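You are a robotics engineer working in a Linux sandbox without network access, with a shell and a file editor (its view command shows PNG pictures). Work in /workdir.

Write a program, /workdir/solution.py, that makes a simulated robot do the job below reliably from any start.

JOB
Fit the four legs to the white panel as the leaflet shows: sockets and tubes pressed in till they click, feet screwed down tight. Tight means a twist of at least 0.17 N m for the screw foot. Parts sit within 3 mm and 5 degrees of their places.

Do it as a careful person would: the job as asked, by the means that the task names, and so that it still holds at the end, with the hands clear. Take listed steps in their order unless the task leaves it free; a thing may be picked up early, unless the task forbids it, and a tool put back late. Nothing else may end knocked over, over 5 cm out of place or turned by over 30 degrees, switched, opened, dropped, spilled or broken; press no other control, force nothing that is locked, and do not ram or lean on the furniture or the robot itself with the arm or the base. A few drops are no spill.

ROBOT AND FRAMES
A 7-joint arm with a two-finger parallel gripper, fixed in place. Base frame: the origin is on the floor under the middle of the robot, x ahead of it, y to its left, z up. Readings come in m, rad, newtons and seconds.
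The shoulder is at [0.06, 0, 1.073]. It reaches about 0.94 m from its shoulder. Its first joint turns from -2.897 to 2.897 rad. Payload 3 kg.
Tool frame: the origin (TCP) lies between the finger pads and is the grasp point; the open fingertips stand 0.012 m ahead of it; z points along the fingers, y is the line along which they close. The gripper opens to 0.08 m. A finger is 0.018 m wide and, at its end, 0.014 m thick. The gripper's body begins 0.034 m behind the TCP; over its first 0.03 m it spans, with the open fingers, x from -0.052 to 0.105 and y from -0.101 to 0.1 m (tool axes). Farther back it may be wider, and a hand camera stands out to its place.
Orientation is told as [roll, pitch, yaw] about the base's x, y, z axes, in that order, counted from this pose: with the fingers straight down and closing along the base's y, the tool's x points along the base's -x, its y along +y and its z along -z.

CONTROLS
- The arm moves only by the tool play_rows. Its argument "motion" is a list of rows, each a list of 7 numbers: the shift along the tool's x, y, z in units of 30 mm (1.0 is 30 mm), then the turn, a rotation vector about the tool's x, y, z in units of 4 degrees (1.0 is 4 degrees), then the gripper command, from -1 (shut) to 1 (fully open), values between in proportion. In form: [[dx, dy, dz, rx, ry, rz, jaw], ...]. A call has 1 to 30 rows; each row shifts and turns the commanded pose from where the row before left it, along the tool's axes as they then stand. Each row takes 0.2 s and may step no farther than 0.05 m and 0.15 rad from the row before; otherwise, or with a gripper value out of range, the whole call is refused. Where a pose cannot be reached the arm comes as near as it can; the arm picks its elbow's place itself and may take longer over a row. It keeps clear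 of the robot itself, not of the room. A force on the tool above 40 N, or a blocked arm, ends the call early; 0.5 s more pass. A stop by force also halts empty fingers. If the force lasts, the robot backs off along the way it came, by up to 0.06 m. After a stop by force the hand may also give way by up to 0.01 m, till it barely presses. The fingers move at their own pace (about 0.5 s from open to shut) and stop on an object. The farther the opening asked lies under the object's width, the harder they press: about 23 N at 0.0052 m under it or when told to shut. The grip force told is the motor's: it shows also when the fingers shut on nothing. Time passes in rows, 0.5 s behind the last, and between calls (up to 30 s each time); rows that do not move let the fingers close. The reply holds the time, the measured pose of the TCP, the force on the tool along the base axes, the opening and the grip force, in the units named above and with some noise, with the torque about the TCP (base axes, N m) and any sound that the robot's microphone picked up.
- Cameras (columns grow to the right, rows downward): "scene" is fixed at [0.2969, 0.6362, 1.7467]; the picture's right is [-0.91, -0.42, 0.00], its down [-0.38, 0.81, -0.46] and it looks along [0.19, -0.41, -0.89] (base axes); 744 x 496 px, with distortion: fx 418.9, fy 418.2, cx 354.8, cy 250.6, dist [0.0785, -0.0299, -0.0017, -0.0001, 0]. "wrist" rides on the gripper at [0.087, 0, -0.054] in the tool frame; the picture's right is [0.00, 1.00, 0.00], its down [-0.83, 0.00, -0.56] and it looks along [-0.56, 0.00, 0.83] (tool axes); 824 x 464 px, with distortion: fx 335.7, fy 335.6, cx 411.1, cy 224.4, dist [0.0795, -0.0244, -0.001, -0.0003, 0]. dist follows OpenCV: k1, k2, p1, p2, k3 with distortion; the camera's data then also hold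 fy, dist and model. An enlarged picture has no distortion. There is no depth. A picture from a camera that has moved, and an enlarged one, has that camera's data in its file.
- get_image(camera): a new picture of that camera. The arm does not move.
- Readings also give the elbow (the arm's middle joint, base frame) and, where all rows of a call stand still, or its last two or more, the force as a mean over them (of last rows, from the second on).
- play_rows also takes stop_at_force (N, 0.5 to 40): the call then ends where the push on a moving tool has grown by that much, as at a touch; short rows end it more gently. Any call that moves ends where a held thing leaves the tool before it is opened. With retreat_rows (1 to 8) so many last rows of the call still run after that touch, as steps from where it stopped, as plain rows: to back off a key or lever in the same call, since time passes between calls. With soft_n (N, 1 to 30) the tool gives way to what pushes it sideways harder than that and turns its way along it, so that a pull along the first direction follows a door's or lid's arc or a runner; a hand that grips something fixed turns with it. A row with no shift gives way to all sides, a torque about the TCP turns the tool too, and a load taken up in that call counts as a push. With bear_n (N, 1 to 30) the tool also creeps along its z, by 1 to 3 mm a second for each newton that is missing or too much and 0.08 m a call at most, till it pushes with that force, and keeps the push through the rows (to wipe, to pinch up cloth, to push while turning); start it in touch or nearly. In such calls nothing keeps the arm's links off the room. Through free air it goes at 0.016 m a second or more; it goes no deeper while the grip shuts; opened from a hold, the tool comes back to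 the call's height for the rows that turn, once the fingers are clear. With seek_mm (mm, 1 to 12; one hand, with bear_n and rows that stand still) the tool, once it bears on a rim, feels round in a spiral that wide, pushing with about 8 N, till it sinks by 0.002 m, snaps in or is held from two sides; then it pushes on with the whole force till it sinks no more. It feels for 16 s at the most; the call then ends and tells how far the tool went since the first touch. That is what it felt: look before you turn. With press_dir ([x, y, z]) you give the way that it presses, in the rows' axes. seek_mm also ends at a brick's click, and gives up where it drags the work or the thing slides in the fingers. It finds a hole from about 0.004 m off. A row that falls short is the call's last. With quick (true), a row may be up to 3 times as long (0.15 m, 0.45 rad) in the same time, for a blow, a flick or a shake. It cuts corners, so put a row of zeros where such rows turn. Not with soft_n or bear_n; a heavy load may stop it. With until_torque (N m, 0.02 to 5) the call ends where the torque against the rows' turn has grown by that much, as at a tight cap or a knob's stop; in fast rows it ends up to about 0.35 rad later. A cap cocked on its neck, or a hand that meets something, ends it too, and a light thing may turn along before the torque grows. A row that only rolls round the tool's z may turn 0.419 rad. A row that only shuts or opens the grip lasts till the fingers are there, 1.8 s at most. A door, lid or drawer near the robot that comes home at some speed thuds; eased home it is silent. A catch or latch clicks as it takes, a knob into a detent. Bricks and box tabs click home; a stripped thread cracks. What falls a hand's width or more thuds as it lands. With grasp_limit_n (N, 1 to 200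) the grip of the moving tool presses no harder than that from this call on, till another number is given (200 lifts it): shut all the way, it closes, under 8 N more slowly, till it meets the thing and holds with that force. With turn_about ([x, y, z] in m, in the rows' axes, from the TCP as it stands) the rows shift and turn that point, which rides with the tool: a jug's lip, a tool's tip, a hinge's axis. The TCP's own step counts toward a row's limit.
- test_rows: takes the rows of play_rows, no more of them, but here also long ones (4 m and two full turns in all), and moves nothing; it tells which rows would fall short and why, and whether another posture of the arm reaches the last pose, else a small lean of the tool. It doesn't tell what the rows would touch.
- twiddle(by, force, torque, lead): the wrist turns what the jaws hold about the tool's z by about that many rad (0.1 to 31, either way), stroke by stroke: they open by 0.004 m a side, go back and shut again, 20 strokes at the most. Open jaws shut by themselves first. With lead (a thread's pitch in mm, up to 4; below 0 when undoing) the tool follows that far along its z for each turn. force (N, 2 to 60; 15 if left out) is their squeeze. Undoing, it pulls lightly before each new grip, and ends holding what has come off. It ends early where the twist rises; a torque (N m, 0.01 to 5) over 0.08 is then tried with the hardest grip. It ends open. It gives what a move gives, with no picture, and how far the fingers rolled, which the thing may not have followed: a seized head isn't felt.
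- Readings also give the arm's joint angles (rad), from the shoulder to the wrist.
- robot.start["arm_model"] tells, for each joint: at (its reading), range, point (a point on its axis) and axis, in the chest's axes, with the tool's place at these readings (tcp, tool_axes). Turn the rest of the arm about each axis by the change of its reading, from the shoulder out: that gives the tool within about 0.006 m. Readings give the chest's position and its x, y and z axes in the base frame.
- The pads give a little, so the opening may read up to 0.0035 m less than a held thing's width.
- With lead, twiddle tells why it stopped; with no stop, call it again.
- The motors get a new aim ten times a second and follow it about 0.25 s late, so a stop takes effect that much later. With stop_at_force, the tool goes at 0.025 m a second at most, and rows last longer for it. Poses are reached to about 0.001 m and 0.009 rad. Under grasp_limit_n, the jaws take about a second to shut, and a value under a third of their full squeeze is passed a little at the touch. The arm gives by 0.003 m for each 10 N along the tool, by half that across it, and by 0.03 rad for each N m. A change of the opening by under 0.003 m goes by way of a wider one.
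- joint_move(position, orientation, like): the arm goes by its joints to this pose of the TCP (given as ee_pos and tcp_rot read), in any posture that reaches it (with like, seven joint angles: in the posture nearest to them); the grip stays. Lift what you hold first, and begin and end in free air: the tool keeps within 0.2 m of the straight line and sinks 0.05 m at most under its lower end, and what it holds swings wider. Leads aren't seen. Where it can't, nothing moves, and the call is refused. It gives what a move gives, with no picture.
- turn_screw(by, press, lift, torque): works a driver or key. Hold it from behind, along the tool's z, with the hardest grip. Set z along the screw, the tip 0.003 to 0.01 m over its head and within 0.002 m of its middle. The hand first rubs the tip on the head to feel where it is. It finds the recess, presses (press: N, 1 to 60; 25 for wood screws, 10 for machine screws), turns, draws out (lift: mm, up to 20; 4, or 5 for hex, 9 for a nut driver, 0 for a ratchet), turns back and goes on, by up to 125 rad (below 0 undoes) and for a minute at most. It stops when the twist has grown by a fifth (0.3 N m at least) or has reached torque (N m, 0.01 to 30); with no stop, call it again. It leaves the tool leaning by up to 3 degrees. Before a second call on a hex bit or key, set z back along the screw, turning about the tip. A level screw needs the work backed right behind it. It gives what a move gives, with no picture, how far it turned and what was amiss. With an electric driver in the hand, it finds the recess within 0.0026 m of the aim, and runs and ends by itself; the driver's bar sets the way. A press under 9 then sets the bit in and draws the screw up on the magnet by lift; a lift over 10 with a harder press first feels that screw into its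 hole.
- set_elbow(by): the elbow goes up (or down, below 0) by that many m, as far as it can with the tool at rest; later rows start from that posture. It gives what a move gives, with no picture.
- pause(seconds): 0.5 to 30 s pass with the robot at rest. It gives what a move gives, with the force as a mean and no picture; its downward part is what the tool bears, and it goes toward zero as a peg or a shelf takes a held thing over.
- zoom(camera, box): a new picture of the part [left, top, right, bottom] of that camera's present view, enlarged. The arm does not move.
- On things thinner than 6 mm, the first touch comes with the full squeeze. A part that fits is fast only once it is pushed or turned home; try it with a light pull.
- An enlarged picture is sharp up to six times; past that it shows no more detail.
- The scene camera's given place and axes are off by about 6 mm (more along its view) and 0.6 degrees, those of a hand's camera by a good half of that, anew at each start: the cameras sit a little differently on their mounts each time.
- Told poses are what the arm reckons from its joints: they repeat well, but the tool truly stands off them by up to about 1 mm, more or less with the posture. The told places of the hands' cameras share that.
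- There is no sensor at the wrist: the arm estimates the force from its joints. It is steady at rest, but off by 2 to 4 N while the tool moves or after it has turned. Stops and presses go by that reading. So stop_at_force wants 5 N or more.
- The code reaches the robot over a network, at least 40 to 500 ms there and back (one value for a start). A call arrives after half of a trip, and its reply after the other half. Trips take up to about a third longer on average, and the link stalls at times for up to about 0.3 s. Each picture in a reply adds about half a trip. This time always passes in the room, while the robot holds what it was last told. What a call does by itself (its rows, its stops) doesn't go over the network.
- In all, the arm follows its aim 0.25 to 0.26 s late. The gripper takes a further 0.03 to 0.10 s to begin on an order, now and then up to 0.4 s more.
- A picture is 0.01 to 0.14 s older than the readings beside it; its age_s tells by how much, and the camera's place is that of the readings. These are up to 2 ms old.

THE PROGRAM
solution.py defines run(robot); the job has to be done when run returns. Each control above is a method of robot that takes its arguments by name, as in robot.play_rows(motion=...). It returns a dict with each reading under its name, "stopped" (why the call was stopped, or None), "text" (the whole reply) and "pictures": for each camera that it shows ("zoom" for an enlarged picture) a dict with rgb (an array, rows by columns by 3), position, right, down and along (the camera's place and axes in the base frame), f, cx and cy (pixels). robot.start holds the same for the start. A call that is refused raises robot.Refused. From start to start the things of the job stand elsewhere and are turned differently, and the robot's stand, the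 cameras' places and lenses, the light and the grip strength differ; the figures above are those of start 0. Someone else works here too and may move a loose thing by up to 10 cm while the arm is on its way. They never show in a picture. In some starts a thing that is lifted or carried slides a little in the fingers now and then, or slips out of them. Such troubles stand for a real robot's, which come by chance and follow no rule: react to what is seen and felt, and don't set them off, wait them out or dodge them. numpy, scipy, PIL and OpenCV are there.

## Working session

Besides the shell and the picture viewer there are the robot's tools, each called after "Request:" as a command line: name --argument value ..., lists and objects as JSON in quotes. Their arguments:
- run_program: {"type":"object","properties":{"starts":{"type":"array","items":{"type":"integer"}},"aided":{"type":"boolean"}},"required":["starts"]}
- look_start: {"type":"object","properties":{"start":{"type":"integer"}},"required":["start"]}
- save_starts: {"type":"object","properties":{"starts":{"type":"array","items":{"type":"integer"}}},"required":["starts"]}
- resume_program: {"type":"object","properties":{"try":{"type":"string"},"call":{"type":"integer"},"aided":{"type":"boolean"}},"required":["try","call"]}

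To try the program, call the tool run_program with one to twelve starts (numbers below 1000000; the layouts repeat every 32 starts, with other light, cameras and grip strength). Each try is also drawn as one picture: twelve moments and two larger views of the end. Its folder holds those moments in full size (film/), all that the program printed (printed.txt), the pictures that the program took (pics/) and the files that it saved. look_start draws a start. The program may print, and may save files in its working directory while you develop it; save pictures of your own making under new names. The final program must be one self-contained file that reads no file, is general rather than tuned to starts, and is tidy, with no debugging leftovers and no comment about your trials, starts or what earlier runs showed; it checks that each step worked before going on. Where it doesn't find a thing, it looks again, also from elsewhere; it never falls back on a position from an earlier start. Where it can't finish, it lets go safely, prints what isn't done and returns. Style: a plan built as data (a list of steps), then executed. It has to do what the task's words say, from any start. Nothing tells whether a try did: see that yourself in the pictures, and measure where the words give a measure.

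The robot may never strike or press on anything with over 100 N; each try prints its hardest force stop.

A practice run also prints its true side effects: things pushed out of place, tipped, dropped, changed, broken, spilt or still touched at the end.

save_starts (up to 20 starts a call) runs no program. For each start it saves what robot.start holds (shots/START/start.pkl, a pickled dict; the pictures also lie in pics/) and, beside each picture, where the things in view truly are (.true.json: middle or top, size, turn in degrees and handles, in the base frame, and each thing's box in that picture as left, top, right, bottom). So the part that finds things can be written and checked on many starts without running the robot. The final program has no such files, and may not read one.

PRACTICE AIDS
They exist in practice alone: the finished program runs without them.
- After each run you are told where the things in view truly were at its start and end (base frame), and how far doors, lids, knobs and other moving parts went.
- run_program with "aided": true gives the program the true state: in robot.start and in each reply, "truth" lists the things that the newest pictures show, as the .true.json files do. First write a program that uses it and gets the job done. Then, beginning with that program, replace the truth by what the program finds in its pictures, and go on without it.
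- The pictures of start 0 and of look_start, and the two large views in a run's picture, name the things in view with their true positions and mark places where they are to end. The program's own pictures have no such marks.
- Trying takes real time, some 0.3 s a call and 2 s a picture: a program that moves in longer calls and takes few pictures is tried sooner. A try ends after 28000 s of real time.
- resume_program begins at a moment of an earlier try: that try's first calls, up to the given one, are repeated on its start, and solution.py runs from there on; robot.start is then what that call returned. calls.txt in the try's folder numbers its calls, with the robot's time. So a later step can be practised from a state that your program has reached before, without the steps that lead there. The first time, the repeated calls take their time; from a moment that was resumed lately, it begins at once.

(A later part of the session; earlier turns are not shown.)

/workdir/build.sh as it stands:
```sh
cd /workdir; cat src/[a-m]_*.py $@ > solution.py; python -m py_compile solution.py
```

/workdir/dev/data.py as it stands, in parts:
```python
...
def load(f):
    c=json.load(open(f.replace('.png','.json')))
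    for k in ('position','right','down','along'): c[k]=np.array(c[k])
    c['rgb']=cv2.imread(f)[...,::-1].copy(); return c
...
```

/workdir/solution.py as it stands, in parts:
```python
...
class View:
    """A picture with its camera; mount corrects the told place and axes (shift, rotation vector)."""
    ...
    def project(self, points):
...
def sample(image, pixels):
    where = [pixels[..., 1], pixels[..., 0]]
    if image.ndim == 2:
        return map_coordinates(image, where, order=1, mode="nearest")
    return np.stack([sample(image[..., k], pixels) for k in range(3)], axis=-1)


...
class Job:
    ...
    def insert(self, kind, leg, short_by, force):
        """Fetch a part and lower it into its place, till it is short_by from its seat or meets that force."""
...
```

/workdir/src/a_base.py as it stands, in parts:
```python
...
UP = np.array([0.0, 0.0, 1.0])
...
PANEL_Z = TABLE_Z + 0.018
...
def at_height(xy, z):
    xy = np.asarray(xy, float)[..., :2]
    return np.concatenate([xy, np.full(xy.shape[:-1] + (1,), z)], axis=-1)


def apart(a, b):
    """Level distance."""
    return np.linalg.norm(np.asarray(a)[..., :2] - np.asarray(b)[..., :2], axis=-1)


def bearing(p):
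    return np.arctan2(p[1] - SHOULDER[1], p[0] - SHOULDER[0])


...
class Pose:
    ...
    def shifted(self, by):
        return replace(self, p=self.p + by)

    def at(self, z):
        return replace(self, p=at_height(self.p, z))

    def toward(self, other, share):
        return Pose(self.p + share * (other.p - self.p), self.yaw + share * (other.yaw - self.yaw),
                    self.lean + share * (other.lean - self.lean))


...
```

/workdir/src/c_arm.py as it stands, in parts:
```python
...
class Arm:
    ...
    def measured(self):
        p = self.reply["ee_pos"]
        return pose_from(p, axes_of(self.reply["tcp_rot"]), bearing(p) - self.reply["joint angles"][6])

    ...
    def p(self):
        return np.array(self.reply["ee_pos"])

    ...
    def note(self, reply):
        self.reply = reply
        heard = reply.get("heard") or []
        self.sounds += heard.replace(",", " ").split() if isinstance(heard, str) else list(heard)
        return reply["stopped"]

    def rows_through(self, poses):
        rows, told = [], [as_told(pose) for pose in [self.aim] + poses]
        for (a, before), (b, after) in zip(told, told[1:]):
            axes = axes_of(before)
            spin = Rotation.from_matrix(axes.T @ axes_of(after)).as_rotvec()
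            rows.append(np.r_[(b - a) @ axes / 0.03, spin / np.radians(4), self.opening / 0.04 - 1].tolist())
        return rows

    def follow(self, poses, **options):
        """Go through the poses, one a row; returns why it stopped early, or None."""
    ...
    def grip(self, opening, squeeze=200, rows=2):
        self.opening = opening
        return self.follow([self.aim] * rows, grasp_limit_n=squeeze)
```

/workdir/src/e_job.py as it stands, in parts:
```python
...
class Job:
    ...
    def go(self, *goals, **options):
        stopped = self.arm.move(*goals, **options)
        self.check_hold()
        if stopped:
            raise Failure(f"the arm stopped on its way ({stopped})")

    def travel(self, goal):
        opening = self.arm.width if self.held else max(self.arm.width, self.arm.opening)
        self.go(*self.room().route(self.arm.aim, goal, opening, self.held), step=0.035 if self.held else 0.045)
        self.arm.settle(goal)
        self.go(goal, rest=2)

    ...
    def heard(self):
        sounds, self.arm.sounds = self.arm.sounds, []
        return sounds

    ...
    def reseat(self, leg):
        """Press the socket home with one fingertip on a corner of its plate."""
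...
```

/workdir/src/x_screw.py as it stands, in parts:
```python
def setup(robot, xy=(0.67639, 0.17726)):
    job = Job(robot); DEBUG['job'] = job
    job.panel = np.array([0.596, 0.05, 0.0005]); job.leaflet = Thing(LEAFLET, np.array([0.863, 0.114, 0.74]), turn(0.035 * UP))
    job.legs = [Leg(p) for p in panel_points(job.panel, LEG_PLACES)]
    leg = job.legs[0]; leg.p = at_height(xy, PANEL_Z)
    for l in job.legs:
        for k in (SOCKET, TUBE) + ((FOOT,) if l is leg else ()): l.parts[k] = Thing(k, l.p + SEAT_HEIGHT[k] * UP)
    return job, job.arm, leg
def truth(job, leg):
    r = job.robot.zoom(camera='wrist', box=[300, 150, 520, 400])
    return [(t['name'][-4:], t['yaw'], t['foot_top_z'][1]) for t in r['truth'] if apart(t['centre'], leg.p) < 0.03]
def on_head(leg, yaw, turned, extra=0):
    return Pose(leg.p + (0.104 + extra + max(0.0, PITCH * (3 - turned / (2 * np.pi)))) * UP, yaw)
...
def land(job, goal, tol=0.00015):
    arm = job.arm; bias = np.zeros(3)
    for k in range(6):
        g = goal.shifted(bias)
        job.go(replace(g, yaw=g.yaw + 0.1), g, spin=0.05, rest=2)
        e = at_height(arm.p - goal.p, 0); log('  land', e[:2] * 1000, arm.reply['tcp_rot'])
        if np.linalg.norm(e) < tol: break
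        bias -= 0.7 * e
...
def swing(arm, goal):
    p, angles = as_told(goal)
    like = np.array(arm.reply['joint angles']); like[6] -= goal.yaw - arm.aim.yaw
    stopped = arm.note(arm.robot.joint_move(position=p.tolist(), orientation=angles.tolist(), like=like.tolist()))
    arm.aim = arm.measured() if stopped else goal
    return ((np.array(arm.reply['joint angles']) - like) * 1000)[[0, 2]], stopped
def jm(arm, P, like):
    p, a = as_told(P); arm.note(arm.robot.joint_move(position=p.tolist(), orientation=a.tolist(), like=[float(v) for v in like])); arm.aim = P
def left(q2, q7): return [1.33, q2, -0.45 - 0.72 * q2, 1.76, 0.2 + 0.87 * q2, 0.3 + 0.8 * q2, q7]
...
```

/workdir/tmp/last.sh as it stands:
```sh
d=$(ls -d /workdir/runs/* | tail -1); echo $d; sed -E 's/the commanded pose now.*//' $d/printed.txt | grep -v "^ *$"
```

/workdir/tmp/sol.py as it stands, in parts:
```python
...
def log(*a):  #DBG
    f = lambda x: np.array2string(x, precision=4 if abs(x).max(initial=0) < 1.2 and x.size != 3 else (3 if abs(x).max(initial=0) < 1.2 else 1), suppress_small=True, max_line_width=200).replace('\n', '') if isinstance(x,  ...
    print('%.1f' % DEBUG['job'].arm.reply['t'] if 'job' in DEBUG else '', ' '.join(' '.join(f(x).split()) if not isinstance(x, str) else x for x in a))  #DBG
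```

View /workdir/tmp/a.png

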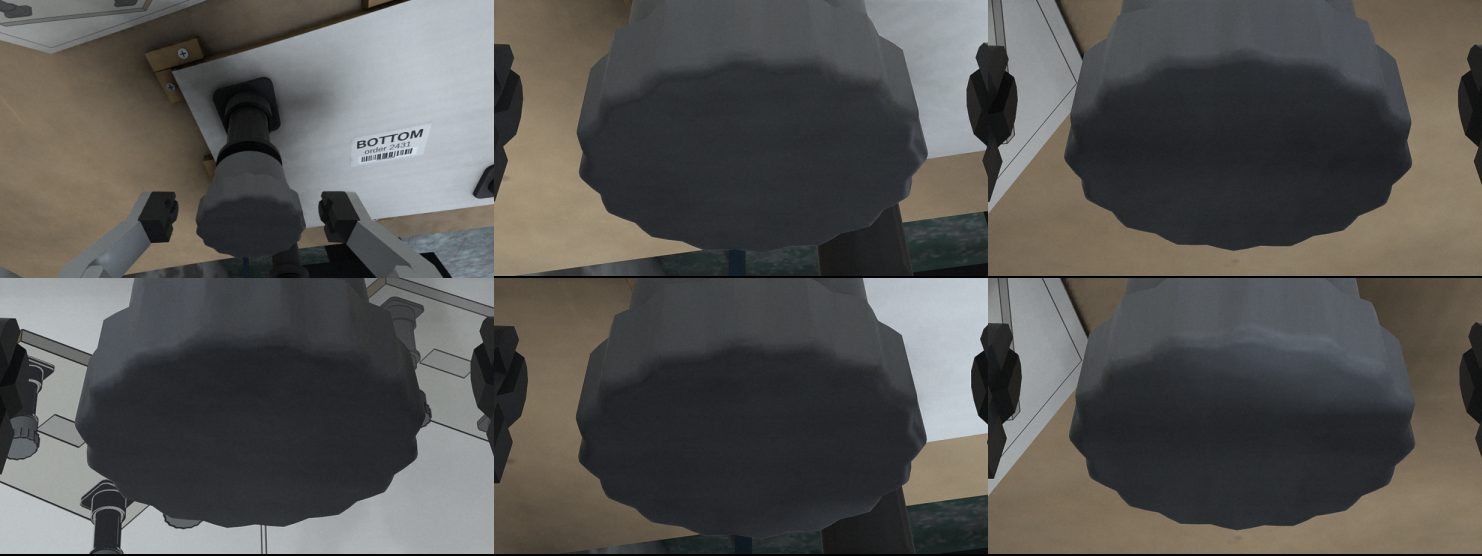

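```bash
cd /workdir && cat > tmp/t4.py <<'EOF'
import sys,pickle; sys.path.insert(0,'/workdir')
from solution import *
D=pickle.load(open('runs/056_start1/zooms.pkl','rb'))
mount=np.array([-0.0004, 0.0017, -0.0047, -0.0033, -0.0018, 0.0014])
c=np.array([0.6759,0.1782,0.876]); ims=[]
for posture,r,pic,z,box in D:
    v=View(z,mount); yaw=r['tcp_rot'][2]
    th=yaw+np.pi+np.radians(np.arange(-100,100.1,0.5)); rad=np.arange(0.020,0.028,0.00005)
    pts=c+rad[None,:,None]*np.stack([np.cos(th),np.sin(th),0*th],1)[:,None]
    im=sample(cv2.GaussianBlur(v.rgb,(0,0),1),v.project(pts))
    g=np.linalg.norm(im[:,4:]-im[:,:-4],axis=2); e=rad[2:-2][g.argmax(1)]
    k=abs(th-yaw-np.pi)<np.radians(95)
    A=np.stack([np.ones_like(th),np.cos(th-yaw),np.sin(th-yaw),np.cos(16*th),np.sin(16*th),np.cos(32*th),np.sin(32*th)],1)
    s=least_squares(lambda x:(A@x-e*1e3)[k],[24,0,0,0,0,0,0],loss='cauchy',f_scale=0.1)
    print(posture,round(yaw,2),s.x.round(2),np.median(abs(s.fun)).round(3))
    im=im.transpose(1,0,2).copy(); im[g.argmax(1)+2,np.arange(len(th))]=[255,0,0]; ims.append(im)
cv2.imwrite('tmp/a.png',np.vstack([np.hstack(ims[:4]),np.hstack(ims[4:])])[...,::-1])
EOF
python tmp/t4.py
```

```text
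0 2.88 [25.13  2.3   1.3  -0.44 -0.29 -0.03  0.17] 0.637
0 1.43 [ 2.467e+01  4.400e-01 -2.800e-01 -3.200e-01 -2.400e-01  3.000e-02
  1.000e-02] 0.603
0 -0.02 [ 2.43e+01  4.00e-01 -1.80e-01 -7.20e-01 -2.00e-02  3.00e-02 -1.70e-01] 1.193
0 -1.47 [ 2.445e+01  1.220e+00  1.500e-01 -4.400e-01 -3.500e-01  1.000e-02
  2.000e-02] 0.935
1 2.88 [25.19  3.79  0.92 -0.27  0.2   0.13 -0.45] 0.692
1 1.43 [24.67  0.77  0.4  -0.44 -0.1   0.09 -0.04] 1.397
1 -0.02 [25.39  1.35  0.26 -0.74 -0.16  0.07 -0.2 ] 1.478
1 -1.47 [24.7  -0.05 -0.35 -0.26  0.06 -0.07  0.  ] 1.495[ WARN:0@0.445] global loadsave.cpp:1063 imwrite_ Unsupported depth image for selected encoder is fallbacked to CV_8U.
```

View /workdir/tmp/a.png

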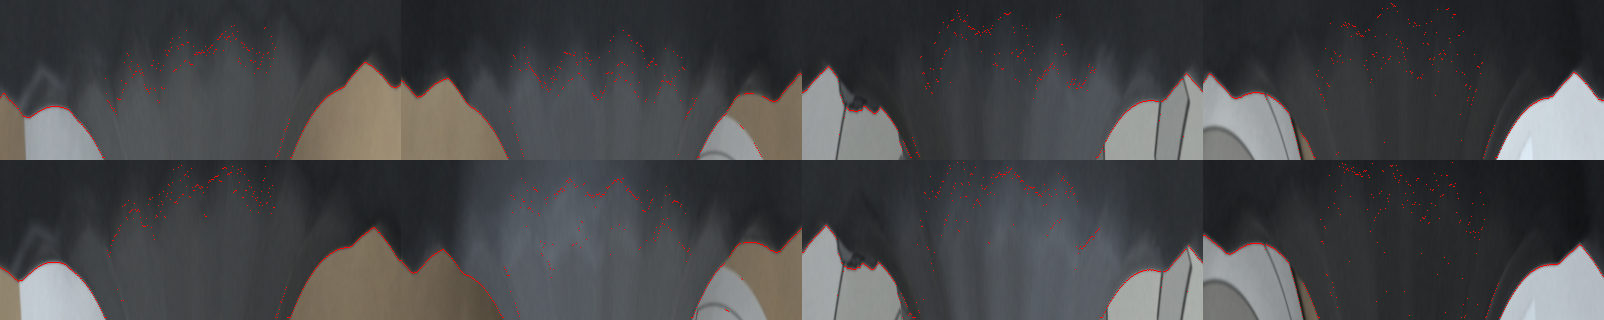

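```bash
cd /workdir && sed -i 's/th=yaw+np.pi+np.radians(np.arange(-100,100.1,0.5))/th=yaw+np.radians(np.arange(-110,110.1,0.5))/; s/abs(th-yaw-np.pi)<np.radians(95)/abs(th-yaw)<np.radians(100)/; 1a import numpy; numpy.set_printoptions(suppress=True)' tmp/t4.py && python tmp/t4.py 2>/dev/null
```

```text
0 2.88 [24.61  1.37  0.88 -0.37 -0.24 -0.04 -0.  ] 0.179
0 1.43 [24.22  0.68  0.02 -0.52 -0.22 -0.03 -0.01] 0.107
0 -0.02 [24.14  0.87 -0.2  -0.52 -0.11 -0.03 -0.05] 0.13
0 -1.47 [24.42  1.57  0.15 -0.37 -0.31 -0.05 -0.06] 0.148
1 2.88 [24.89  2.94  1.    0.11 -0.09  0.1  -0.07] 0.271
1 1.43 [24.54  1.27  0.51 -0.49 -0.13 -0.04 -0.08] 0.152
1 -0.02 [24.58  1.11 -0.67 -0.52  0.09 -0.07 -0.04] 0.143
1 -1.47 [24.68  2.74 -0.44 -0.06 -0.02 -0.26 -0.14] 0.23
```

View /workdir/tmp/a.png

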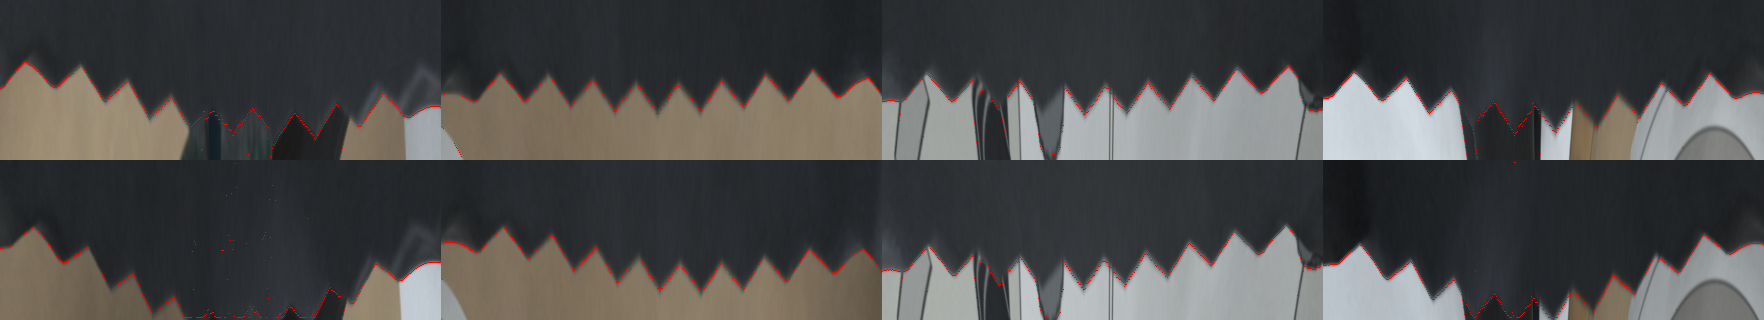

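```bash
cd /workdir && cat >> src/x_screw.py <<'EOF'
def rim(job, c):
    job.mount = np.array([-0.0004, 0.0017, -0.0047, -0.0033, -0.0018, 0.0014])
    r = job.robot.zoom(camera='wrist', box=[280, 305, 545, 455]); v = View(r['pictures']['zoom'], job.mount); yaw = job.arm.aim.yaw
    th = yaw + np.radians(np.arange(-95, 95.1, 0.5)); rad = np.arange(0.021, 0.029, 0.00005)
    pts = c + rad[None, :, None] * np.stack([np.cos(th), np.sin(th), 0 * th], 1)[:, None]
    im = sample(cv2.GaussianBlur(v.rgb, (0, 0), 1), v.project(pts))
    g = np.linalg.norm(im[:, 4:] - im[:, :-4], axis=2); e = rad[2:-2][g.argmax(1)]
    A = np.stack([np.ones_like(th), np.cos(th - yaw), np.sin(th - yaw), np.cos(16 * th), np.sin(16 * th)], 1)
    s = least_squares(lambda x: A @ x - e * 1e3, [24, 0, 0, 0, 0], loss='cauchy', f_scale=0.15)
    return yaw, s.x[1], s.x[2], [(t['yaw'], t['foot_top_z'][1]) for t in r['truth'] if apart(t['centre'], c) < 0.03 and t['name'][-4:] == 'foot']
def rim_centre(job, pose, top, yaws):
    R = []
    for y in yaws:
        job.go(replace(pose, yaw=y), spin=0.4, rest=3); R.append(rim(job, at_height(pose.p, top)))
    y, a, l = np.array([r[:3] for r in R]).T
    e1 = np.linalg.lstsq(np.c_[-np.sin(y), np.cos(y), y * 0 + 1], l, rcond=None)[0]; e2 = np.linalg.lstsq(np.c_[np.cos(y), np.sin(y), y * 0 + 1], a, rcond=None)[0]
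    log('  rim', pose.p[:2], e1.round(2).tolist(), e2.round(2).tolist(), R[-1][3])
    return at_height(pose.p[:2] + e1[:2] / 1000, PANEL_Z)
def stroke(arm, goal, n, squeeze=4, **kw):
    a = arm.aim; poses = [a] * 5 + [a.toward(goal, (k + 1) / n) for k in range(n)] + [goal] * 4
    rows = arm.rows_through(poses)
    for row in rows[:n + 6]: row[6] = -1
    stopped = arm.note(arm.robot.play_rows(motion=rows, grasp_limit_n=squeeze, **kw))
    arm.aim = arm.measured() if stopped else goal
    return stopped
EOF
cat > tmp/e.py <<'EOF'
def run(robot):
    job, arm, leg = setup(robot, (0.6759, 0.1782)); b = bearing(leg.p); arm.opening = 0.07
    hi = b + 3.1; turned = 0
    job.travel(on_head(leg, hi - 4.6, 0).at(0.906))
    for k in range(3):
        start = on_head(leg, hi, turned); arm.opening = 0.07
        job.go(replace(start, yaw=arm.aim.yaw), step=0.005)
        rim_centre(job, start, start.p[2] + 0.005, hi - np.array([4.6, 3.07, 1.53, 0]))
        arm.opening = 0.054; land(job, start, 0.00025); log('before', arm.sounds)
        stroke(arm, on_head(leg, hi - 4.6, turned + 4.6), 20, soft_n=30) if False else stroke(arm, replace(arm.aim, yaw=hi - 4.6), 20, soft_n=30)
        turned += 4.6; log('stroke', (arm.p - start.p) * 1000, arm.sounds)
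        if 'pop' in job.heard():
            job.go(arm.aim.shifted(0.04 * UP)); job.reseat(leg); arm.opening = 0.07; job.travel(on_head(leg, hi - 4.6, 0).at(0.906))
    print(' ' * 3000)
EOF
bash build.sh src/x_screw.py tmp/e.py
```

```text
(no output)
```

Request:
resume_program --try "028_start1" --call 230 --aided true

```text
start 1: the program crashed; ended at 446 s after 28 calls; force stops 0; side effects: none; picture: runs/057_start1/film.png
truly, at the start (base frame, m): leg socket middle [0.498, 0.498, 0.758], turned -14.0 degrees; leg tube middle [0.65, -0.367, 0.784], turned 4.0 degrees; screw foot middle [0.633, -0.475, 0.756], turned 21.0 degrees; leg socket middle [0.716, 0.484, 0.758], turned 97.0 degrees; leg tube middle [0.728, -0.341, 0.784], turned -26.0 degrees; screw foot middle [0.531, -0.194, 0.756], turned 174.0 degrees; leg socket middle [0.697, 0.349, 0.758], turned 83.0 degrees; leg tube middle [0.815, -0.154, 0.784], turned -96.0 degrees; screw foot middle [0.454, -0.366, 0.756], turned -66.0 degrees; leg socket middle [0.475, 0.362, 0.758], turned 152.0 degrees; leg tube middle [0.641, -0.26, 0.784], turned -145.0 degrees; screw foot middle [0.44, -0.189, 0.756], turned -14.0 degrees
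truly, at the end (base frame, m): leg socket middle [0.515, -0.078, 0.766], turned -90.0 degrees; leg tube middle [0.675, 0.178, 0.808], turned -33.0 degrees; screw foot middle [0.633, -0.475, 0.756], turned 21.0 degrees; leg socket middle [0.515, 0.178, 0.766], turned 90.0 degrees; leg tube middle [0.515, 0.178, 0.807], turned -41.0 degrees; screw foot middle [0.531, -0.194, 0.756], turned 174.0 degrees; leg socket middle [0.675, 0.178, 0.767], turned -90.0 degrees; leg tube middle [0.515, -0.078, 0.807], turned -82.0 degrees; screw foot middle [0.675, 0.178, 0.859], turned 9.0 degrees; leg socket middle [0.675, -0.078, 0.766], turned 180.0 degrees; leg tube middle [0.675, -0.078, 0.807], turned -3.0 degrees; screw foot middle [0.44, -0.189, 0.756], turned -14.0 degrees; leaflet middle [0.861, 0.115, 0.873], turned -88.0 degrees; bottom panel middle [0.595, 0.05, 0.749], turned -90.0 degrees
411.3   rim [0.6759 0.1782] [-0.06, -0.65, 0.3] [-0.52, -0.68, 1.28] [(-89.0, 0.876)]
413.6   land [-0.2 0.1] [0.0, 0.002, -2.903]
413.6 before []
420.8 stroke [-0.2 -0.1 -0.2] ['pop']
421.7 reseat 0.004298
435.2   press -1 [-0.5 0.6 2.2] [-2. 0.5 1.6] []
436.5   press 0 [-0.7 0.7 2. ] [-2.9 0.8 1.9] []
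437.9   press 1 [-0.6 0.8 1.9] [-3.4 0.8 3.5] []
439.2   press 2 [-0.5 0.8 1.7] [-4.1 0.6 5.4] []
440.6   press 3 [-0.3 0.7 1.5] [-6.9 0.5 7.8] []
441.9   press 4 [-0.2 0.6 1.5] [-6.1 1.5 9.2] []
Traceback (most recent call last):
  File "solution.py", line 1117, in run
    job.go(arm.aim.shifted(0.04 * UP)); job.reseat(leg); arm.opening = 0.07; job.travel(on_head(leg, hi - 4.6, 0).at(0.906))
                                        ~~~~~~~~~~^^^^^
  File "solution.py", line 947, in reseat
    raise Failure("the socket did not click")
<run_path>.Failure: the socket did not click
```

```bash
cd /workdir && bash tmp/last.sh | cut -c1-300
```

```text
/workdir/runs/057_start1
411.3   rim [0.6759 0.1782] [-0.06, -0.65, 0.3] [-0.52, -0.68, 1.28] [(-89.0, 0.876)]
413.6   land [-0.2 0.1] [0.0, 0.002, -2.903]
413.6 before []
420.8 stroke [-0.2 -0.1 -0.2] ['pop']
421.7 reseat 0.004298
435.2   press -1 [-0.5 0.6 2.2] [-2. 0.5 1.6] []
436.5   press 0 [-0.7 0.7 2. ] [-2.9 0.8 1.9] []
437.9   press 1 [-0.6 0.8 1.9] [-3.4 0.8 3.5] []
439.2   press 2 [-0.5 0.8 1.7] [-4.1 0.6 5.4] []
440.6   press 3 [-0.3 0.7 1.5] [-6.9 0.5 7.8] []
441.9   press 4 [-0.2 0.6 1.5] [-6.1 1.5 9.2] []
Traceback (most recent call last):
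  File "solution.py", line 1117, in run
    job.go(arm.aim.shifted(0.04 * UP)); job.reseat(leg); arm.opening = 0.07; job.travel(on_head(leg, hi - 4.6, 0).at(0.906))
                                        ~~~~~~~~~~^^^^^
  File "solution.py", line 947, in reseat
    raise Failure("the socket did not click")
<run_path>.Failure: the socket did not click
```

```bash
cd /workdir && cat > tmp/e.py <<'EOF'
def run(robot):
    job, arm, leg = setup(robot, (0.6758, 0.1776)); b = bearing(leg.p); arm.opening = 0.07
    hi = b + 3.1; turned = 0
    job.travel(on_head(leg, hi - 4.6, 0).at(0.906))
    for k, by in enumerate((0.8, 4.6, 4.6, 4.6, 0)):
        start = on_head(leg, hi, turned); arm.opening = 0.07
        job.go(replace(start, yaw=arm.aim.yaw), step=0.005)
        leg.p = rim_centre(job, start, start.p[2] + 0.005, hi - np.array([4.6, 3.07, 1.53, 0]))
        if not by or 'pop' in job.heard(): break
        start = on_head(leg, hi, turned)
        arm.opening = 0.054; land(job, start, 0.00025); log('before', arm.sounds)
        stroke(arm, replace(arm.aim, yaw=hi - by), int(by / 0.229), soft_n=30)
        turned += by; log('stroke', (arm.p - start.p) * 1000, arm.sounds)
    print(' ' * 3000)
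EOF
bash build.sh src/x_screw.py tmp/e.py
```

```text
(no output)
```

Request:
resume_program --try "028_start1" --call 230 --aided true

```text
start 1: the program ran to its end; ended at 456 s after 37 calls; force stops 0; side effects: none; picture: runs/058_start1/film.png
truly, at the start (base frame, m): leg socket middle [0.498, 0.498, 0.758], turned -14.0 degrees; leg tube middle [0.65, -0.367, 0.784], turned 4.0 degrees; screw foot middle [0.633, -0.475, 0.756], turned 21.0 degrees; leg socket middle [0.716, 0.484, 0.758], turned 97.0 degrees; leg tube middle [0.728, -0.341, 0.784], turned -26.0 degrees; screw foot middle [0.531, -0.194, 0.756], turned 174.0 degrees; leg socket middle [0.697, 0.349, 0.758], turned 83.0 degrees; leg tube middle [0.815, -0.154, 0.784], turned -96.0 degrees; screw foot middle [0.454, -0.366, 0.756], turned -66.0 degrees; leg socket middle [0.475, 0.362, 0.758], turned 152.0 degrees; leg tube middle [0.641, -0.26, 0.784], turned -145.0 degrees; screw foot middle [0.44, -0.189, 0.756], turned -14.0 degrees
truly, at the end (base frame, m): leg socket middle [0.515, -0.078, 0.766], turned -90.0 degrees; leg tube middle [0.675, 0.178, 0.808], turned -35.0 degrees; screw foot middle [0.633, -0.475, 0.756], turned 21.0 degrees; leg socket middle [0.515, 0.178, 0.766], turned 90.0 degrees; leg tube middle [0.515, 0.178, 0.807], turned -41.0 degrees; screw foot middle [0.531, -0.194, 0.756], turned 174.0 degrees; leg socket middle [0.675, 0.178, 0.767], turned -91.0 degrees; leg tube middle [0.515, -0.078, 0.807], turned -82.0 degrees; screw foot middle [0.675, 0.178, 0.859], turned -36.0 degrees; leg socket middle [0.675, -0.078, 0.766], turned 180.0 degrees; leg tube middle [0.675, -0.078, 0.807], turned -2.0 degrees; screw foot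 middle [0.44, -0.189, 0.756], turned -14.0 degrees; bottom panel middle [0.595, 0.05, 0.749], turned -90.0 degrees; leaflet middle [0.861, 0.115, 0.873], turned -88.0 degrees
```

```bash
cd /workdir && bash tmp/last.sh | cut -c1-300
```

```text
/workdir/runs/058_start1
411.3   rim [0.6758 0.1776] [0.24, -0.01, 0.22] [-0.39, 0.0, 1.54] [(-89.0, 0.876)]
413.6   land [-0.14 0.5131] [0.003, 0.0, -2.906]
415.6   land [0.06 0.0131] [0.003, 0.0, -2.899]
415.6 before []
419.3 stroke [-0.24 0.413 0.2 ] []
431.2   rim [0.676 0.1776] [-0.16, -0.0, 0.25] [-0.43, -0.09, 1.42] [(-135.0, 0.876)]
434.0   land [0.4221 0.2155] [0.005, 0.0, -2.899]
436.4   land [-0.2779 -0.1845] [0.001, -0.004, -2.899]
438.4   land [-0.0779 0.0155] [-0.002, 0.002, -2.903]
438.4 before []
445.3 stroke [0.122 0.215 0.382] ['pop']
455.6   rim [0.6759 0.1776] [-0.02, -0.33, 0.16] [-0.63, -0.29, 3.32] [(-36.0, 0.875)]
```

```bash
cd /workdir && cat > tmp/e.py <<'EOF'
def run(robot):
    job, arm, leg = setup(robot, (0.6758, 0.1776)); b = bearing(leg.p); arm.opening = 0.07
    hi = b + 2.6; turned = 0
    P = on_head(leg, hi - 4.6, 0).at(0.97); job.travel(P)
    jm(arm, P, left(1.2, 1.35)); log(arm.reply['joint angles'], arm.sounds)
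    for k, by in enumerate((4.6, 4.6, 4.6, 4.6, 0)):
        start = on_head(leg, hi, turned); arm.opening = 0.07
        job.go(replace(start, yaw=arm.aim.yaw), step=0.01)
        leg.p = rim_centre(job, start, start.p[2] + 0.005, hi - np.array([4.6, 3.07, 1.53, 0]))
        if not by or 'pop' in job.heard(): break
        start = on_head(leg, hi, turned); bias = np.zeros(3); q2 = 1.36
        for j in range(8):
            jm(arm, start.shifted(bias), left(q2, -3.25)); e = at_height(arm.p - start.p, 0); dz = arm.reply['elbow'][2] - 1.150
            log('  jm', e * 1000, dz * 1000, arm.reply['tcp_rot'], arm.sounds)
            if np.linalg.norm(e) < 0.00025 and abs(dz) < 0.006: break
            q2 += 3 * dz
        arm.opening = 0.056; arm.grip(0.056); log('  before', (arm.p - start.p) * 1000, arm.reply['elbow'])
        stroke(arm, replace(arm.aim, yaw=hi - by), int(by / 0.229), soft_n=30)
        turned += by; log('stroke', (arm.p - start.p) * 1000, arm.reply['elbow'], arm.sounds)
    print(' ' * 3000)
EOF
bash build.sh src/x_screw.py tmp/e.py
```

```text
(no output)
```

Request:
resume_program --try "028_start1" --call 230 --aided true

```text
start 1: the program ran to its end; ended at 441 s after 28 calls; force stops 0; side effects: none; picture: runs/059_start1/film.png
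truly, at the start (base frame, m): leg socket middle [0.498, 0.498, 0.758], turned -14.0 degrees; leg tube middle [0.65, -0.367, 0.784], turned 4.0 degrees; screw foot middle [0.633, -0.475, 0.756], turned 21.0 degrees; leg socket middle [0.716, 0.484, 0.758], turned 97.0 degrees; leg tube middle [0.728, -0.341, 0.784], turned -26.0 degrees; screw foot middle [0.531, -0.194, 0.756], turned 174.0 degrees; leg socket middle [0.697, 0.349, 0.758], turned 83.0 degrees; leg tube middle [0.815, -0.154, 0.784], turned -96.0 degrees; screw foot middle [0.454, -0.366, 0.756], turned -66.0 degrees; leg socket middle [0.475, 0.362, 0.758], turned 152.0 degrees; leg tube middle [0.641, -0.26, 0.784], turned -145.0 degrees; screw foot middle [0.44, -0.189, 0.756], turned -14.0 degrees
truly, at the end (base frame, m): leg socket middle [0.515, -0.078, 0.766], turned -90.0 degrees; leg tube middle [0.709, 0.214, 0.778], turned 167.0 degrees; screw foot middle [0.633, -0.475, 0.756], turned 21.0 degrees; leg socket middle [0.515, 0.178, 0.766], turned 90.0 degrees; leg tube middle [0.515, 0.178, 0.807], turned -41.0 degrees; screw foot middle [0.531, -0.194, 0.756], turned 174.0 degrees; leg socket middle [0.696, 0.176, 0.784], turned -109.0 degrees; leg tube middle [0.515, -0.078, 0.807], turned -82.0 degrees; screw foot middle [0.726, 0.264, 0.77], turned -97.0 degrees; leg socket middle [0.675, -0.079, 0.766], turned 180.0 degrees; leg tube middle [0.675, -0.079, 0.807], turned -2.0 degrees; screw foot middle [0.44, -0.189, 0.756], turned -14.0 degrees; bottom panel middle [0.595, 0.05, 0.749], turned -90.0 degrees; leaflet middle [0.862, 0.114, 0.873], turned -89.0 degrees
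```

```bash
cd /workdir && bash tmp/last.sh | cut -c1-300
```

```text
/workdir/runs/059_start1
404.5 [1.337, 1.042, -1.417, 1.744, 1.063, 1.349, 1.41] []
416.1   rim [0.6758 0.1776] [-0.18, 0.23, 0.11] [-0.85, 0.22, 0.63] [(-89.0, 0.876)]
418.4   jm [0.179 0.666 0. ] 1.2 [0.003, 0.0, 2.88] ['pop']
419.3   jm [ 0.179 -0.234 0. ] 2 [0.001, 0.002, 2.88] ['pop']
420.3   jm [ 0.179 -0.234 0. ] 2 [0.001, 0.002, 2.88] ['pop']
421.2   jm [-0.021 -0.234 0. ] -0.9 [0.003, 0.002, 2.88] ['pop']
422.5   before [-0.021 -0.234 0.2 ] [0.2129, 0.278, 1.1491]
429.9 stroke [-0.421 0.066 -0.4 ] [0.2129, 0.279, 1.1461] ['pop']
440.2   rim [0.6756 0.1778] [0.53, -0.25, -0.51] [0.61, 2.07, 0.56] []
```

```bash
cd /workdir && python - <<'EOF'
s=open('src/x_screw.py').read()
s=s.replace("job.go(replace(pose, yaw=y), spin=0.4, rest=3); R.append","swing(job.arm, replace(pose, yaw=y)); R.append")
open('src/x_screw.py','w').write(s)
EOF
cat > tmp/e.py <<'EOF'
def run(robot):
    job, arm, leg = setup(robot, (0.6757, 0.1778)); b = bearing(leg.p); arm.opening = 0.07
    hi = b + 2.6; turned = 0
    P = on_head(leg, hi - 4.6, 0).at(0.97); job.travel(P)
    jm(arm, P, left(1.2, 1.35)); log(arm.reply['joint angles'], arm.sounds)
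    job.go(P.at(0.91)); jm(arm, P.at(0.91), left(1.28, 1.35)); log(arm.reply['joint angles'], arm.sounds)
    for k, by in enumerate((4.6, 4.6, 4.6, 4.6, 0)):
        start = on_head(leg, hi, turned); arm.opening = 0.07
        job.go(replace(start, yaw=arm.aim.yaw), step=0.01); log(arm.reply['elbow'])
        leg.p = rim_centre(job, start, start.p[2] + 0.005, hi - np.array([4.6, 3.07, 1.53, 0]))
        if not by or 'pop' in job.heard(): break
        start = on_head(leg, hi, turned); bias = np.zeros(3); q2 = 1.36
        for j in range(8):
            jm(arm, start.shifted(bias), left(q2, -3.25)); e = at_height(arm.p - start.p, 0); dz = arm.reply['elbow'][2] - 1.150
            log('  jm', e * 1000, dz * 1000, arm.reply['tcp_rot'], arm.sounds)
            if np.linalg.norm(e) < 0.00025 and abs(dz) < 0.006: break
            q2 += 3 * dz
        arm.opening = 0.056; arm.grip(0.056); log('  before', (arm.p - start.p) * 1000, arm.reply['elbow'])
        stroke(arm, replace(arm.aim, yaw=hi - by), int(by / 0.229), soft_n=30)
        turned += by; log('stroke', (arm.p - start.p) * 1000, arm.reply['elbow'], arm.sounds)
    print(' ' * 3000)
EOF
bash build.sh src/x_screw.py tmp/e.py
```

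```text
(no output)
```

Request:
resume_program --try "028_start1" --call 230 --aided true

```text
start 1: the program ran to its end; ended at 444 s after 28 calls; force stops 0; side effects: none; picture: runs/060_start1/film.png
truly, at the start (base frame, m): leg socket middle [0.498, 0.498, 0.758], turned -14.0 degrees; leg tube middle [0.65, -0.367, 0.784], turned 4.0 degrees; screw foot middle [0.633, -0.475, 0.756], turned 21.0 degrees; leg socket middle [0.716, 0.484, 0.758], turned 97.0 degrees; leg tube middle [0.728, -0.341, 0.784], turned -26.0 degrees; screw foot middle [0.531, -0.194, 0.756], turned 174.0 degrees; leg socket middle [0.697, 0.349, 0.758], turned 83.0 degrees; leg tube middle [0.815, -0.154, 0.784], turned -96.0 degrees; screw foot middle [0.454, -0.366, 0.756], turned -66.0 degrees; leg socket middle [0.475, 0.362, 0.758], turned 152.0 degrees; leg tube middle [0.641, -0.26, 0.784], turned -145.0 degrees; screw foot middle [0.44, -0.189, 0.756], turned -14.0 degrees
truly, at the end (base frame, m): leg socket middle [0.515, -0.078, 0.766], turned -90.0 degrees; leg tube middle [0.675, 0.178, 0.808], turned -35.0 degrees; screw foot middle [0.633, -0.475, 0.756], turned 21.0 degrees; leg socket middle [0.515, 0.178, 0.766], turned 90.0 degrees; leg tube middle [0.515, 0.178, 0.807], turned -41.0 degrees; screw foot middle [0.531, -0.194, 0.756], turned 174.0 degrees; leg socket middle [0.675, 0.178, 0.767], turned -91.0 degrees; leg tube middle [0.515, -0.078, 0.807], turned -82.0 degrees; screw foot middle [0.675, 0.178, 0.859], turned 8.0 degrees; leg socket middle [0.675, -0.078, 0.766], turned 180.0 degrees; leg tube middle [0.675, -0.078, 0.807], turned -2.0 degrees; screw foot middle [0.44, -0.189, 0.756], turned -14.0 degrees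; bottom panel middle [0.595, 0.05, 0.749], turned -90.0 degrees; leaflet middle [0.861, 0.115, 0.873], turned -88.0 degrees
```

```bash
cd /workdir && bash tmp/last.sh | cut -c1-300
```

```text
/workdir/runs/060_start1
404.4 [1.337, 1.042, -1.417, 1.745, 1.065, 1.349, 1.41] []
406.6 [1.325, 1.159, -1.374, 1.77, 1.194, 1.311, 1.367] []
408.2 [0.216, 0.2711, 1.168]
419.1   rim [0.6757 0.1778] [-0.13, 0.01, 0.2] [-0.73, -0.1, 0.59] [(-89.0, 0.876)]
420.9   jm [0.631 0.193 0. ] 1 [-0.002, 0.003, 2.88] []
421.9   jm [0.131 0.193 0. ] 2 [0.0, 0.002, 2.88] []
423.2   before [0.131 0.193 0.2 ] [0.213, 0.2771, 1.152]
430.7 stroke [0.031 0.093 0. ] [0.2138, 0.278, 1.1469] ['pop']
432.1 [0.2138, 0.278, 1.1469]
443.1   rim [0.6756 0.1778] [0.14, -0.24, 0.14] [-0.67, 0.21, 2.25] [(8.0, 0.875)]
```

```bash
cd /workdir && cat > tmp/e.py <<'EOF'
def run(robot):
    job, arm, leg = setup(robot, (0.6756, 0.1778)); b = bearing(leg.p); arm.opening = 0.07
    hi = b + 2.6
    start = on_head(leg, hi, 0); P = start.at(0.97); job.travel(P)
    jm(arm, P, left(1.2, -3.25)); job.go(P.at(0.91)); jm(arm, P.at(0.91), left(1.33, -3.25)); job.go(start, step=0.01)
    def landing():
        for j in range(8):
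            jm(arm, start, left(1.36 + 0.003 * j, -3.25)); e = at_height(arm.p - start.p, 0)
            if np.linalg.norm(e) < 0.00025: break
        log('  jm', e * 1000, arm.reply['elbow'][2], arm.sounds)
    def state(): return np.r_[(arm.p - start.p) * 1000, arm.measured().lean[:2] * 1000, arm.force, arm.reply['moment'], arm.width * 1000, arm.reply['grip_force']]
    dry = []
    for grip in (0, 1):
        landing(); arm.grip(0.056)
        if grip: arm.grip(0, squeeze=4, rows=5)
        for k in range(0, 21):
            arm.follow([replace(start, yaw=hi - 0.23 * k)] * 4, soft_n=30); s = state()
            if not grip: dry.append(s); continue
            print(k, dry[k][:3].round(1), s[:3].round(1), s[3:5].round(), (s - dry[k])[5:8].round(1), (s - dry[k])[8:11].round(2), s[11:].round(1), arm.sounds)
            if len(arm.sounds) > 1: break
            if arm.sounds: arm.sounds.append('')
    print(' ' * 3000)
EOF
bash build.sh src/x_screw.py tmp/e.py
```

```text
(no output)
```

Request:
resume_program --try "028_start1" --call 230 --aided true

```text
start 1: the program ran to its end; ended at 500 s after 63 calls; force stops 0; side effects: plinth foot2 is still touched; picture: runs/061_start1/film.png
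truly, at the start (base frame, m): leg socket middle [0.498, 0.498, 0.758], turned -14.0 degrees; leg tube middle [0.65, -0.367, 0.784], turned 4.0 degrees; screw foot middle [0.633, -0.475, 0.756], turned 21.0 degrees; leg socket middle [0.716, 0.484, 0.758], turned 97.0 degrees; leg tube middle [0.728, -0.341, 0.784], turned -26.0 degrees; screw foot middle [0.531, -0.194, 0.756], turned 174.0 degrees; leg socket middle [0.697, 0.349, 0.758], turned 83.0 degrees; leg tube middle [0.815, -0.154, 0.784], turned -96.0 degrees; screw foot middle [0.454, -0.366, 0.756], turned -66.0 degrees; leg socket middle [0.475, 0.362, 0.758], turned 152.0 degrees; leg tube middle [0.641, -0.26, 0.784], turned -145.0 degrees; screw foot middle [0.44, -0.189, 0.756], turned -14.0 degrees
truly, at the end (base frame, m): leg socket middle [0.515, -0.078, 0.766], turned -90.0 degrees; leg tube middle [0.675, 0.178, 0.807], turned -34.0 degrees; screw foot middle [0.633, -0.475, 0.756], turned 21.0 degrees; leg socket middle [0.515, 0.178, 0.766], turned 90.0 degrees; leg tube middle [0.515, 0.178, 0.807], turned -41.0 degrees; screw foot middle [0.531, -0.194, 0.756], turned 174.0 degrees; leg socket middle [0.675, 0.178, 0.766], turned -90.0 degrees; leg tube middle [0.515, -0.078, 0.807], turned -82.0 degrees; screw foot middle [0.675, 0.178, 0.858], turned 7.0 degrees; leg socket middle [0.675, -0.078, 0.766], turned 180.0 degrees; leg tube middle [0.675, -0.078, 0.807], turned -2.0 degrees; screw foot middle [0.44, -0.189, 0.756], turned -14.0 degrees; bottom panel middle [0.595, 0.05, 0.749], turned -90.0 degrees; leaflet middle [0.861, 0.115, 0.873], turned -88.0 degrees
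```

```bash
cd /workdir && bash tmp/last.sh | cut -c1-300
```

```text
/workdir/runs/061_start1
417.2   jm [0.2 0.1 0. ] 1.152 []
464.4   jm [-0.4 0.4 0. ] 1.15 []
0 [0.2 0.1 0.1] [-0.5  0.4  0.2] [1. 2.] [-0.  0. -0.] [-0.03  0.01  0.01] [47.3  4.8] []
1 [0.2 0.1 0.1] [-0.4  0.4  0.1] [1. 2.] [-1.   1.9 -0.4] [-0.28 -0.16  0.09] [47.3  4.1] []
2 [0.2 0.1 0.1] [-0.4  0.5  0. ] [1. 2.] [ 2.1 -0.3  0.9] [0.05 0.15 0.03] [47.3  4.9] []
3 [0.2 0.2 0.2] [-0.2  0.5 -0.6] [2. 1.] [-1.4 -0.2  0.7] [ 0.18 -0.19 -0.14] [47.3  4.4] []
4 [0.2 0.2 0.2] [-0.2  0.5 -0.7] [2. 1.] [ 1.4 -0.3 -0.9] [-0.2   0.15  0.01] [47.3  3.5] []
5 [0.2 0.3 0.3] [-0.2  0.5 -0.8] [2. 0.] [ 2.2  1.  -0.6] [0.21 0.23 0.06] [47.3  4.5] []
6 [0.2 0.4 0.3] [-0.1  0.6 -0.9] [ 2. -0.] [-1.2  0.6  2.3] [-0.33  0.07  0.07] [47.3  4. ] []
7 [0.2 0.4 0.4] [ 0.   0.6 -1. ] [0. 0.] [ 0.5 -0.7  0.5] [ 0.16 -0.07 -0.26] [47.3  4.5] []
8 [ 0.2  0.6 -0.5] [ 0.   0.6 -1.1] [0. 0.] [-1.2  0.4 -2.5] [0.07 0.04 0.07] [47.3  4.6] []
9 [-0.2 -0.3 -0.3] [-0.2  0.7 -1. ] [0. 0.] [ 1.  -0.6  0.6] [-0.05 -0.02 -0.13] [47.3  4.2] []
10 [-0.2 -0.3 -0.2] [-0.2  0.7 -1.1] [0. 0.] [-1.  -0.   1.5] [-0.17 -0.21  0.11] [47.3  4.6] []
11 [-0.2 -0.2 -0.1] [-0.2  0.7 -1.2] [0. 0.] [-0.1 -0.5 -0.1] [0.05 0.22 0.11] [47.3  4.7] []
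12 [-0.1 -0.1  0. ] [-0.2  0.7 -1.3] [ 0. -2.] [-1.   0.8 -0.8] [-0.04 -0.09 -0.14] [47.3  4.2] []
13 [-0.1  0.   0.2] [-0.2  0.6 -1.4] [-0. -2.] [ 0.7  0.  -0.4] [0.02 0.05 0.15] [47.3  4.2] []
14 [-0.2  0.1  0.2] [-0.1  0.6 -1.4] [-1. -2.] [ 1.  -2.2 -0.5] [0.26 0.08 0.08] [47.3  4.2] []
15 [-0.4  0.2  0.5] [-0.1  0.6 -1.3] [-1. -2.] [-1.4 -0.4  0.2] [-0.24  0.01 -0.22] [47.3  4.3] []
16 [-0.3  0.3  0.6] [-0.1  0.5 -1.4] [-1. -1.] [-1.   0.8  0.3] [ 0.03 -0.06  0.15] [47.3  4.2] []
17 [-0.3  0.3  0.7] [-0.2  0.5 -1.3] [-2. -1.] [ 1.2 -0.4  1.8] [0.02 0.04 0.09] [47.3  4.2] []
18 [-0.3  0.3  0.3] [-0.2  0.5 -1.4] [-2. -1.] [-0.5 -0.1 -0.5] [-0.07 -0.05 -0.15] [47.3  3.4] []
19 [-0.3  0.3  0.4] [-0.2  0.5 -1.3] [-4. -0.] [-1.5  1.  -1.4] [ 0.01 -0.04 -0.03] [47.3  4.2] []
20 [-0.3  0.3  0.4] [-0.2  0.5 -1.4] [-3. -2.] [ 0.4 -0.8  0.6] [-0.05  0.15  0.01] [47.3  3.9] []
```

```bash
cd /workdir && cat > tmp/e.py <<'EOF'
def run(robot):
    job, arm, leg = setup(robot, (0.6756, 0.1778)); b = bearing(leg.p); arm.opening = 0.07
    hi = b + 2.6; turned = 0
    start = on_head(leg, hi, 0); P = start.at(0.97); job.travel(P)
    jm(arm, P, left(1.2, -3.25)); job.go(P.at(0.91)); jm(arm, P.at(0.91), left(1.33, -3.25)); job.go(start, step=0.01)
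    for k in range(4):
        start = on_head(leg, hi, turned)
        for j in range(8):
            jm(arm, start, left(1.36 + 0.003 * j, -3.25)); e = at_height(arm.p - start.p, 0)
            if np.linalg.norm(e) < 0.00025: break
        log('  jm', j, e * 1000, arm.reply['elbow'][2], arm.sounds)
        arm.grip(0.058)
        stroke(arm, on_head(leg, hi - 4.6, turned + 4.6, -0.0005), 20, soft_n=30)
        turned += 4.6; log('stroke', (arm.p - start.p) * 1000, arm.reply['elbow'], arm.sounds)
        if arm.sounds: break
    log(truth(job, leg))
    print(' ' * 3000)
EOF
bash build.sh src/x_screw.py tmp/e.py
```

```text
(no output)
```

Request:
resume_program --try "028_start1" --call 230 --aided true

```text
start 1: the program ran to its end; ended at 484 s after 33 calls; force stops 0; side effects: none; picture: runs/062_start1/film.png
truly, at the start (base frame, m): leg socket middle [0.498, 0.498, 0.758], turned -14.0 degrees; leg tube middle [0.65, -0.367, 0.784], turned 4.0 degrees; screw foot middle [0.633, -0.475, 0.756], turned 21.0 degrees; leg socket middle [0.716, 0.484, 0.758], turned 97.0 degrees; leg tube middle [0.728, -0.341, 0.784], turned -26.0 degrees; screw foot middle [0.531, -0.194, 0.756], turned 174.0 degrees; leg socket middle [0.697, 0.349, 0.758], turned 83.0 degrees; leg tube middle [0.815, -0.154, 0.784], turned -96.0 degrees; screw foot middle [0.454, -0.366, 0.756], turned -66.0 degrees; leg socket middle [0.475, 0.362, 0.758], turned 152.0 degrees; leg tube middle [0.641, -0.26, 0.784], turned -145.0 degrees; screw foot middle [0.44, -0.189, 0.756], turned -14.0 degrees
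truly, at the end (base frame, m): leg socket middle [0.515, -0.078, 0.766], turned -90.0 degrees; leg tube middle [0.675, 0.178, 0.807], turned -34.0 degrees; screw foot middle [0.633, -0.475, 0.756], turned 21.0 degrees; leg socket middle [0.515, 0.178, 0.766], turned 90.0 degrees; leg tube middle [0.515, 0.178, 0.807], turned -41.0 degrees; screw foot middle [0.531, -0.194, 0.756], turned 174.0 degrees; leg socket middle [0.675, 0.178, 0.766], turned -90.0 degrees; leg tube middle [0.515, -0.078, 0.807], turned -82.0 degrees; screw foot middle [0.675, 0.178, 0.852], turned -64.0 degrees; leg socket middle [0.675, -0.078, 0.766], turned 180.0 degrees; leg tube middle [0.675, -0.078, 0.807], turned -3.0 degrees; screw foot middle [0.44, -0.189, 0.756], turned -14.0 degrees; bottom panel middle [0.595, 0.05, 0.749], turned -90.0 degrees; leaflet middle [0.861, 0.115, 0.873], turned -88.0 degrees
```

```bash
cd /workdir && bash tmp/last.sh | cut -c1-300
```

```text
/workdir/runs/062_start1
416.2   jm 0 [-0.1 0. 0. ] 1.153 []
424.9 stroke [-0.4 0.5 -2.8] [0.2131, 0.2791, 1.147] []
432.0   jm 0 [-0.2 0.1 0. ] 1.153 []
440.9 stroke [-0.3 0.5 -2.1] [0.2141, 0.279, 1.1471] []
452.7   jm 5 [-0.1 0.2 0. ] 1.147 []
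461.3 stroke [-0.3 0.2 -2.2] [0.2129, 0.279, 1.1451] []
475.0   jm 7 [-0.3 0.1 0. ] 1.146 []
483.9 stroke [-0.4 0.5 -2.2] [0.2139, 0.279, 1.1442] []
483.9 [('tube', -34.0, 0.851), ('cket', -90.0, 0.784), ('foot', -64.0, 0.868)]
```

```bash
cd /workdir && cp tmp/e.py tmp/e_left.py && cat > tmp/e.py <<'EOF'
def run(robot):
    job, arm, leg = setup(robot, (0.6758, 0.1776)); b = bearing(leg.p); arm.opening = 0.07
    hi = b + 3.1; turned = 0
    start = on_head(leg, hi, 0); job.travel(start.at(0.906)); job.go(start, step=0.01)
    for k in range(4):
        start = on_head(leg, hi, turned); job.go(start, spin=0.4); land(job, start, 0.00025)
        arm.grip(0.058)
        stroke(arm, on_head(leg, hi - 4.6, turned + 4.6, -0.0005), 20, soft_n=30)
        turned += 4.6; log('stroke', (arm.p - start.p) * 1000, arm.reply['elbow'], arm.sounds)
        if arm.sounds: break
    log(truth(job, leg))
    print(' ' * 3000)
EOF
bash build.sh src/x_screw.py tmp/e.py
```

```text
(no output)
```

Request:
resume_program --try "028_start1" --call 230 --aided true

```text
start 1: the program ran to its end; ended at 424 s after 11 calls; force stops 0; side effects: none; picture: runs/063_start1/film.png
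truly, at the start (base frame, m): leg socket middle [0.498, 0.498, 0.758], turned -14.0 degrees; leg tube middle [0.65, -0.367, 0.784], turned 4.0 degrees; screw foot middle [0.633, -0.475, 0.756], turned 21.0 degrees; leg socket middle [0.716, 0.484, 0.758], turned 97.0 degrees; leg tube middle [0.728, -0.341, 0.784], turned -26.0 degrees; screw foot middle [0.531, -0.194, 0.756], turned 174.0 degrees; leg socket middle [0.697, 0.349, 0.758], turned 83.0 degrees; leg tube middle [0.815, -0.154, 0.784], turned -96.0 degrees; screw foot middle [0.454, -0.366, 0.756], turned -66.0 degrees; leg socket middle [0.475, 0.362, 0.758], turned 152.0 degrees; leg tube middle [0.641, -0.26, 0.784], turned -145.0 degrees; screw foot middle [0.44, -0.189, 0.756], turned -14.0 degrees
truly, at the end (base frame, m): leg socket middle [0.515, -0.078, 0.766], turned -90.0 degrees; leg tube middle [0.675, 0.178, 0.807], turned -35.0 degrees; screw foot middle [0.633, -0.475, 0.756], turned 21.0 degrees; leg socket middle [0.515, 0.178, 0.766], turned 90.0 degrees; leg tube middle [0.515, 0.178, 0.807], turned -41.0 degrees; screw foot middle [0.531, -0.194, 0.756], turned 174.0 degrees; leg socket middle [0.675, 0.178, 0.766], turned -91.0 degrees; leg tube middle [0.515, -0.078, 0.807], turned -82.0 degrees; screw foot middle [0.675, 0.178, 0.858], turned 7.0 degrees; leg socket middle [0.675, -0.078, 0.766], turned 180.0 degrees; leg tube middle [0.675, -0.078, 0.807], turned -3.0 degrees; screw foot middle [0.44, -0.189, 0.756], turned -14.0 degrees; bottom panel middle [0.595, 0.05, 0.749], turned -90.0 degrees; leaflet middle [0.861, 0.115, 0.873], turned -88.0 degrees
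```

```bash
cd /workdir && bash tmp/last.sh | cut -c1-300
```

```text
/workdir/runs/063_start1
411.5   land [-0.1 0.3] [0.0, -0.005, -2.899]
413.4   land [ 0.2 -0.3] [-0.005, 0.002, -2.899]
415.4   land [0. 0.] [-0.003, 0.002, -2.901]
424.0 stroke [-0.2 -0.2 -2.6] [0.271, 0.1069, 1.299] ['pop']
424.0 [('tube', -35.0, 0.851), ('cket', -91.0, 0.784), ('foot', 7.0, 0.874)]
```

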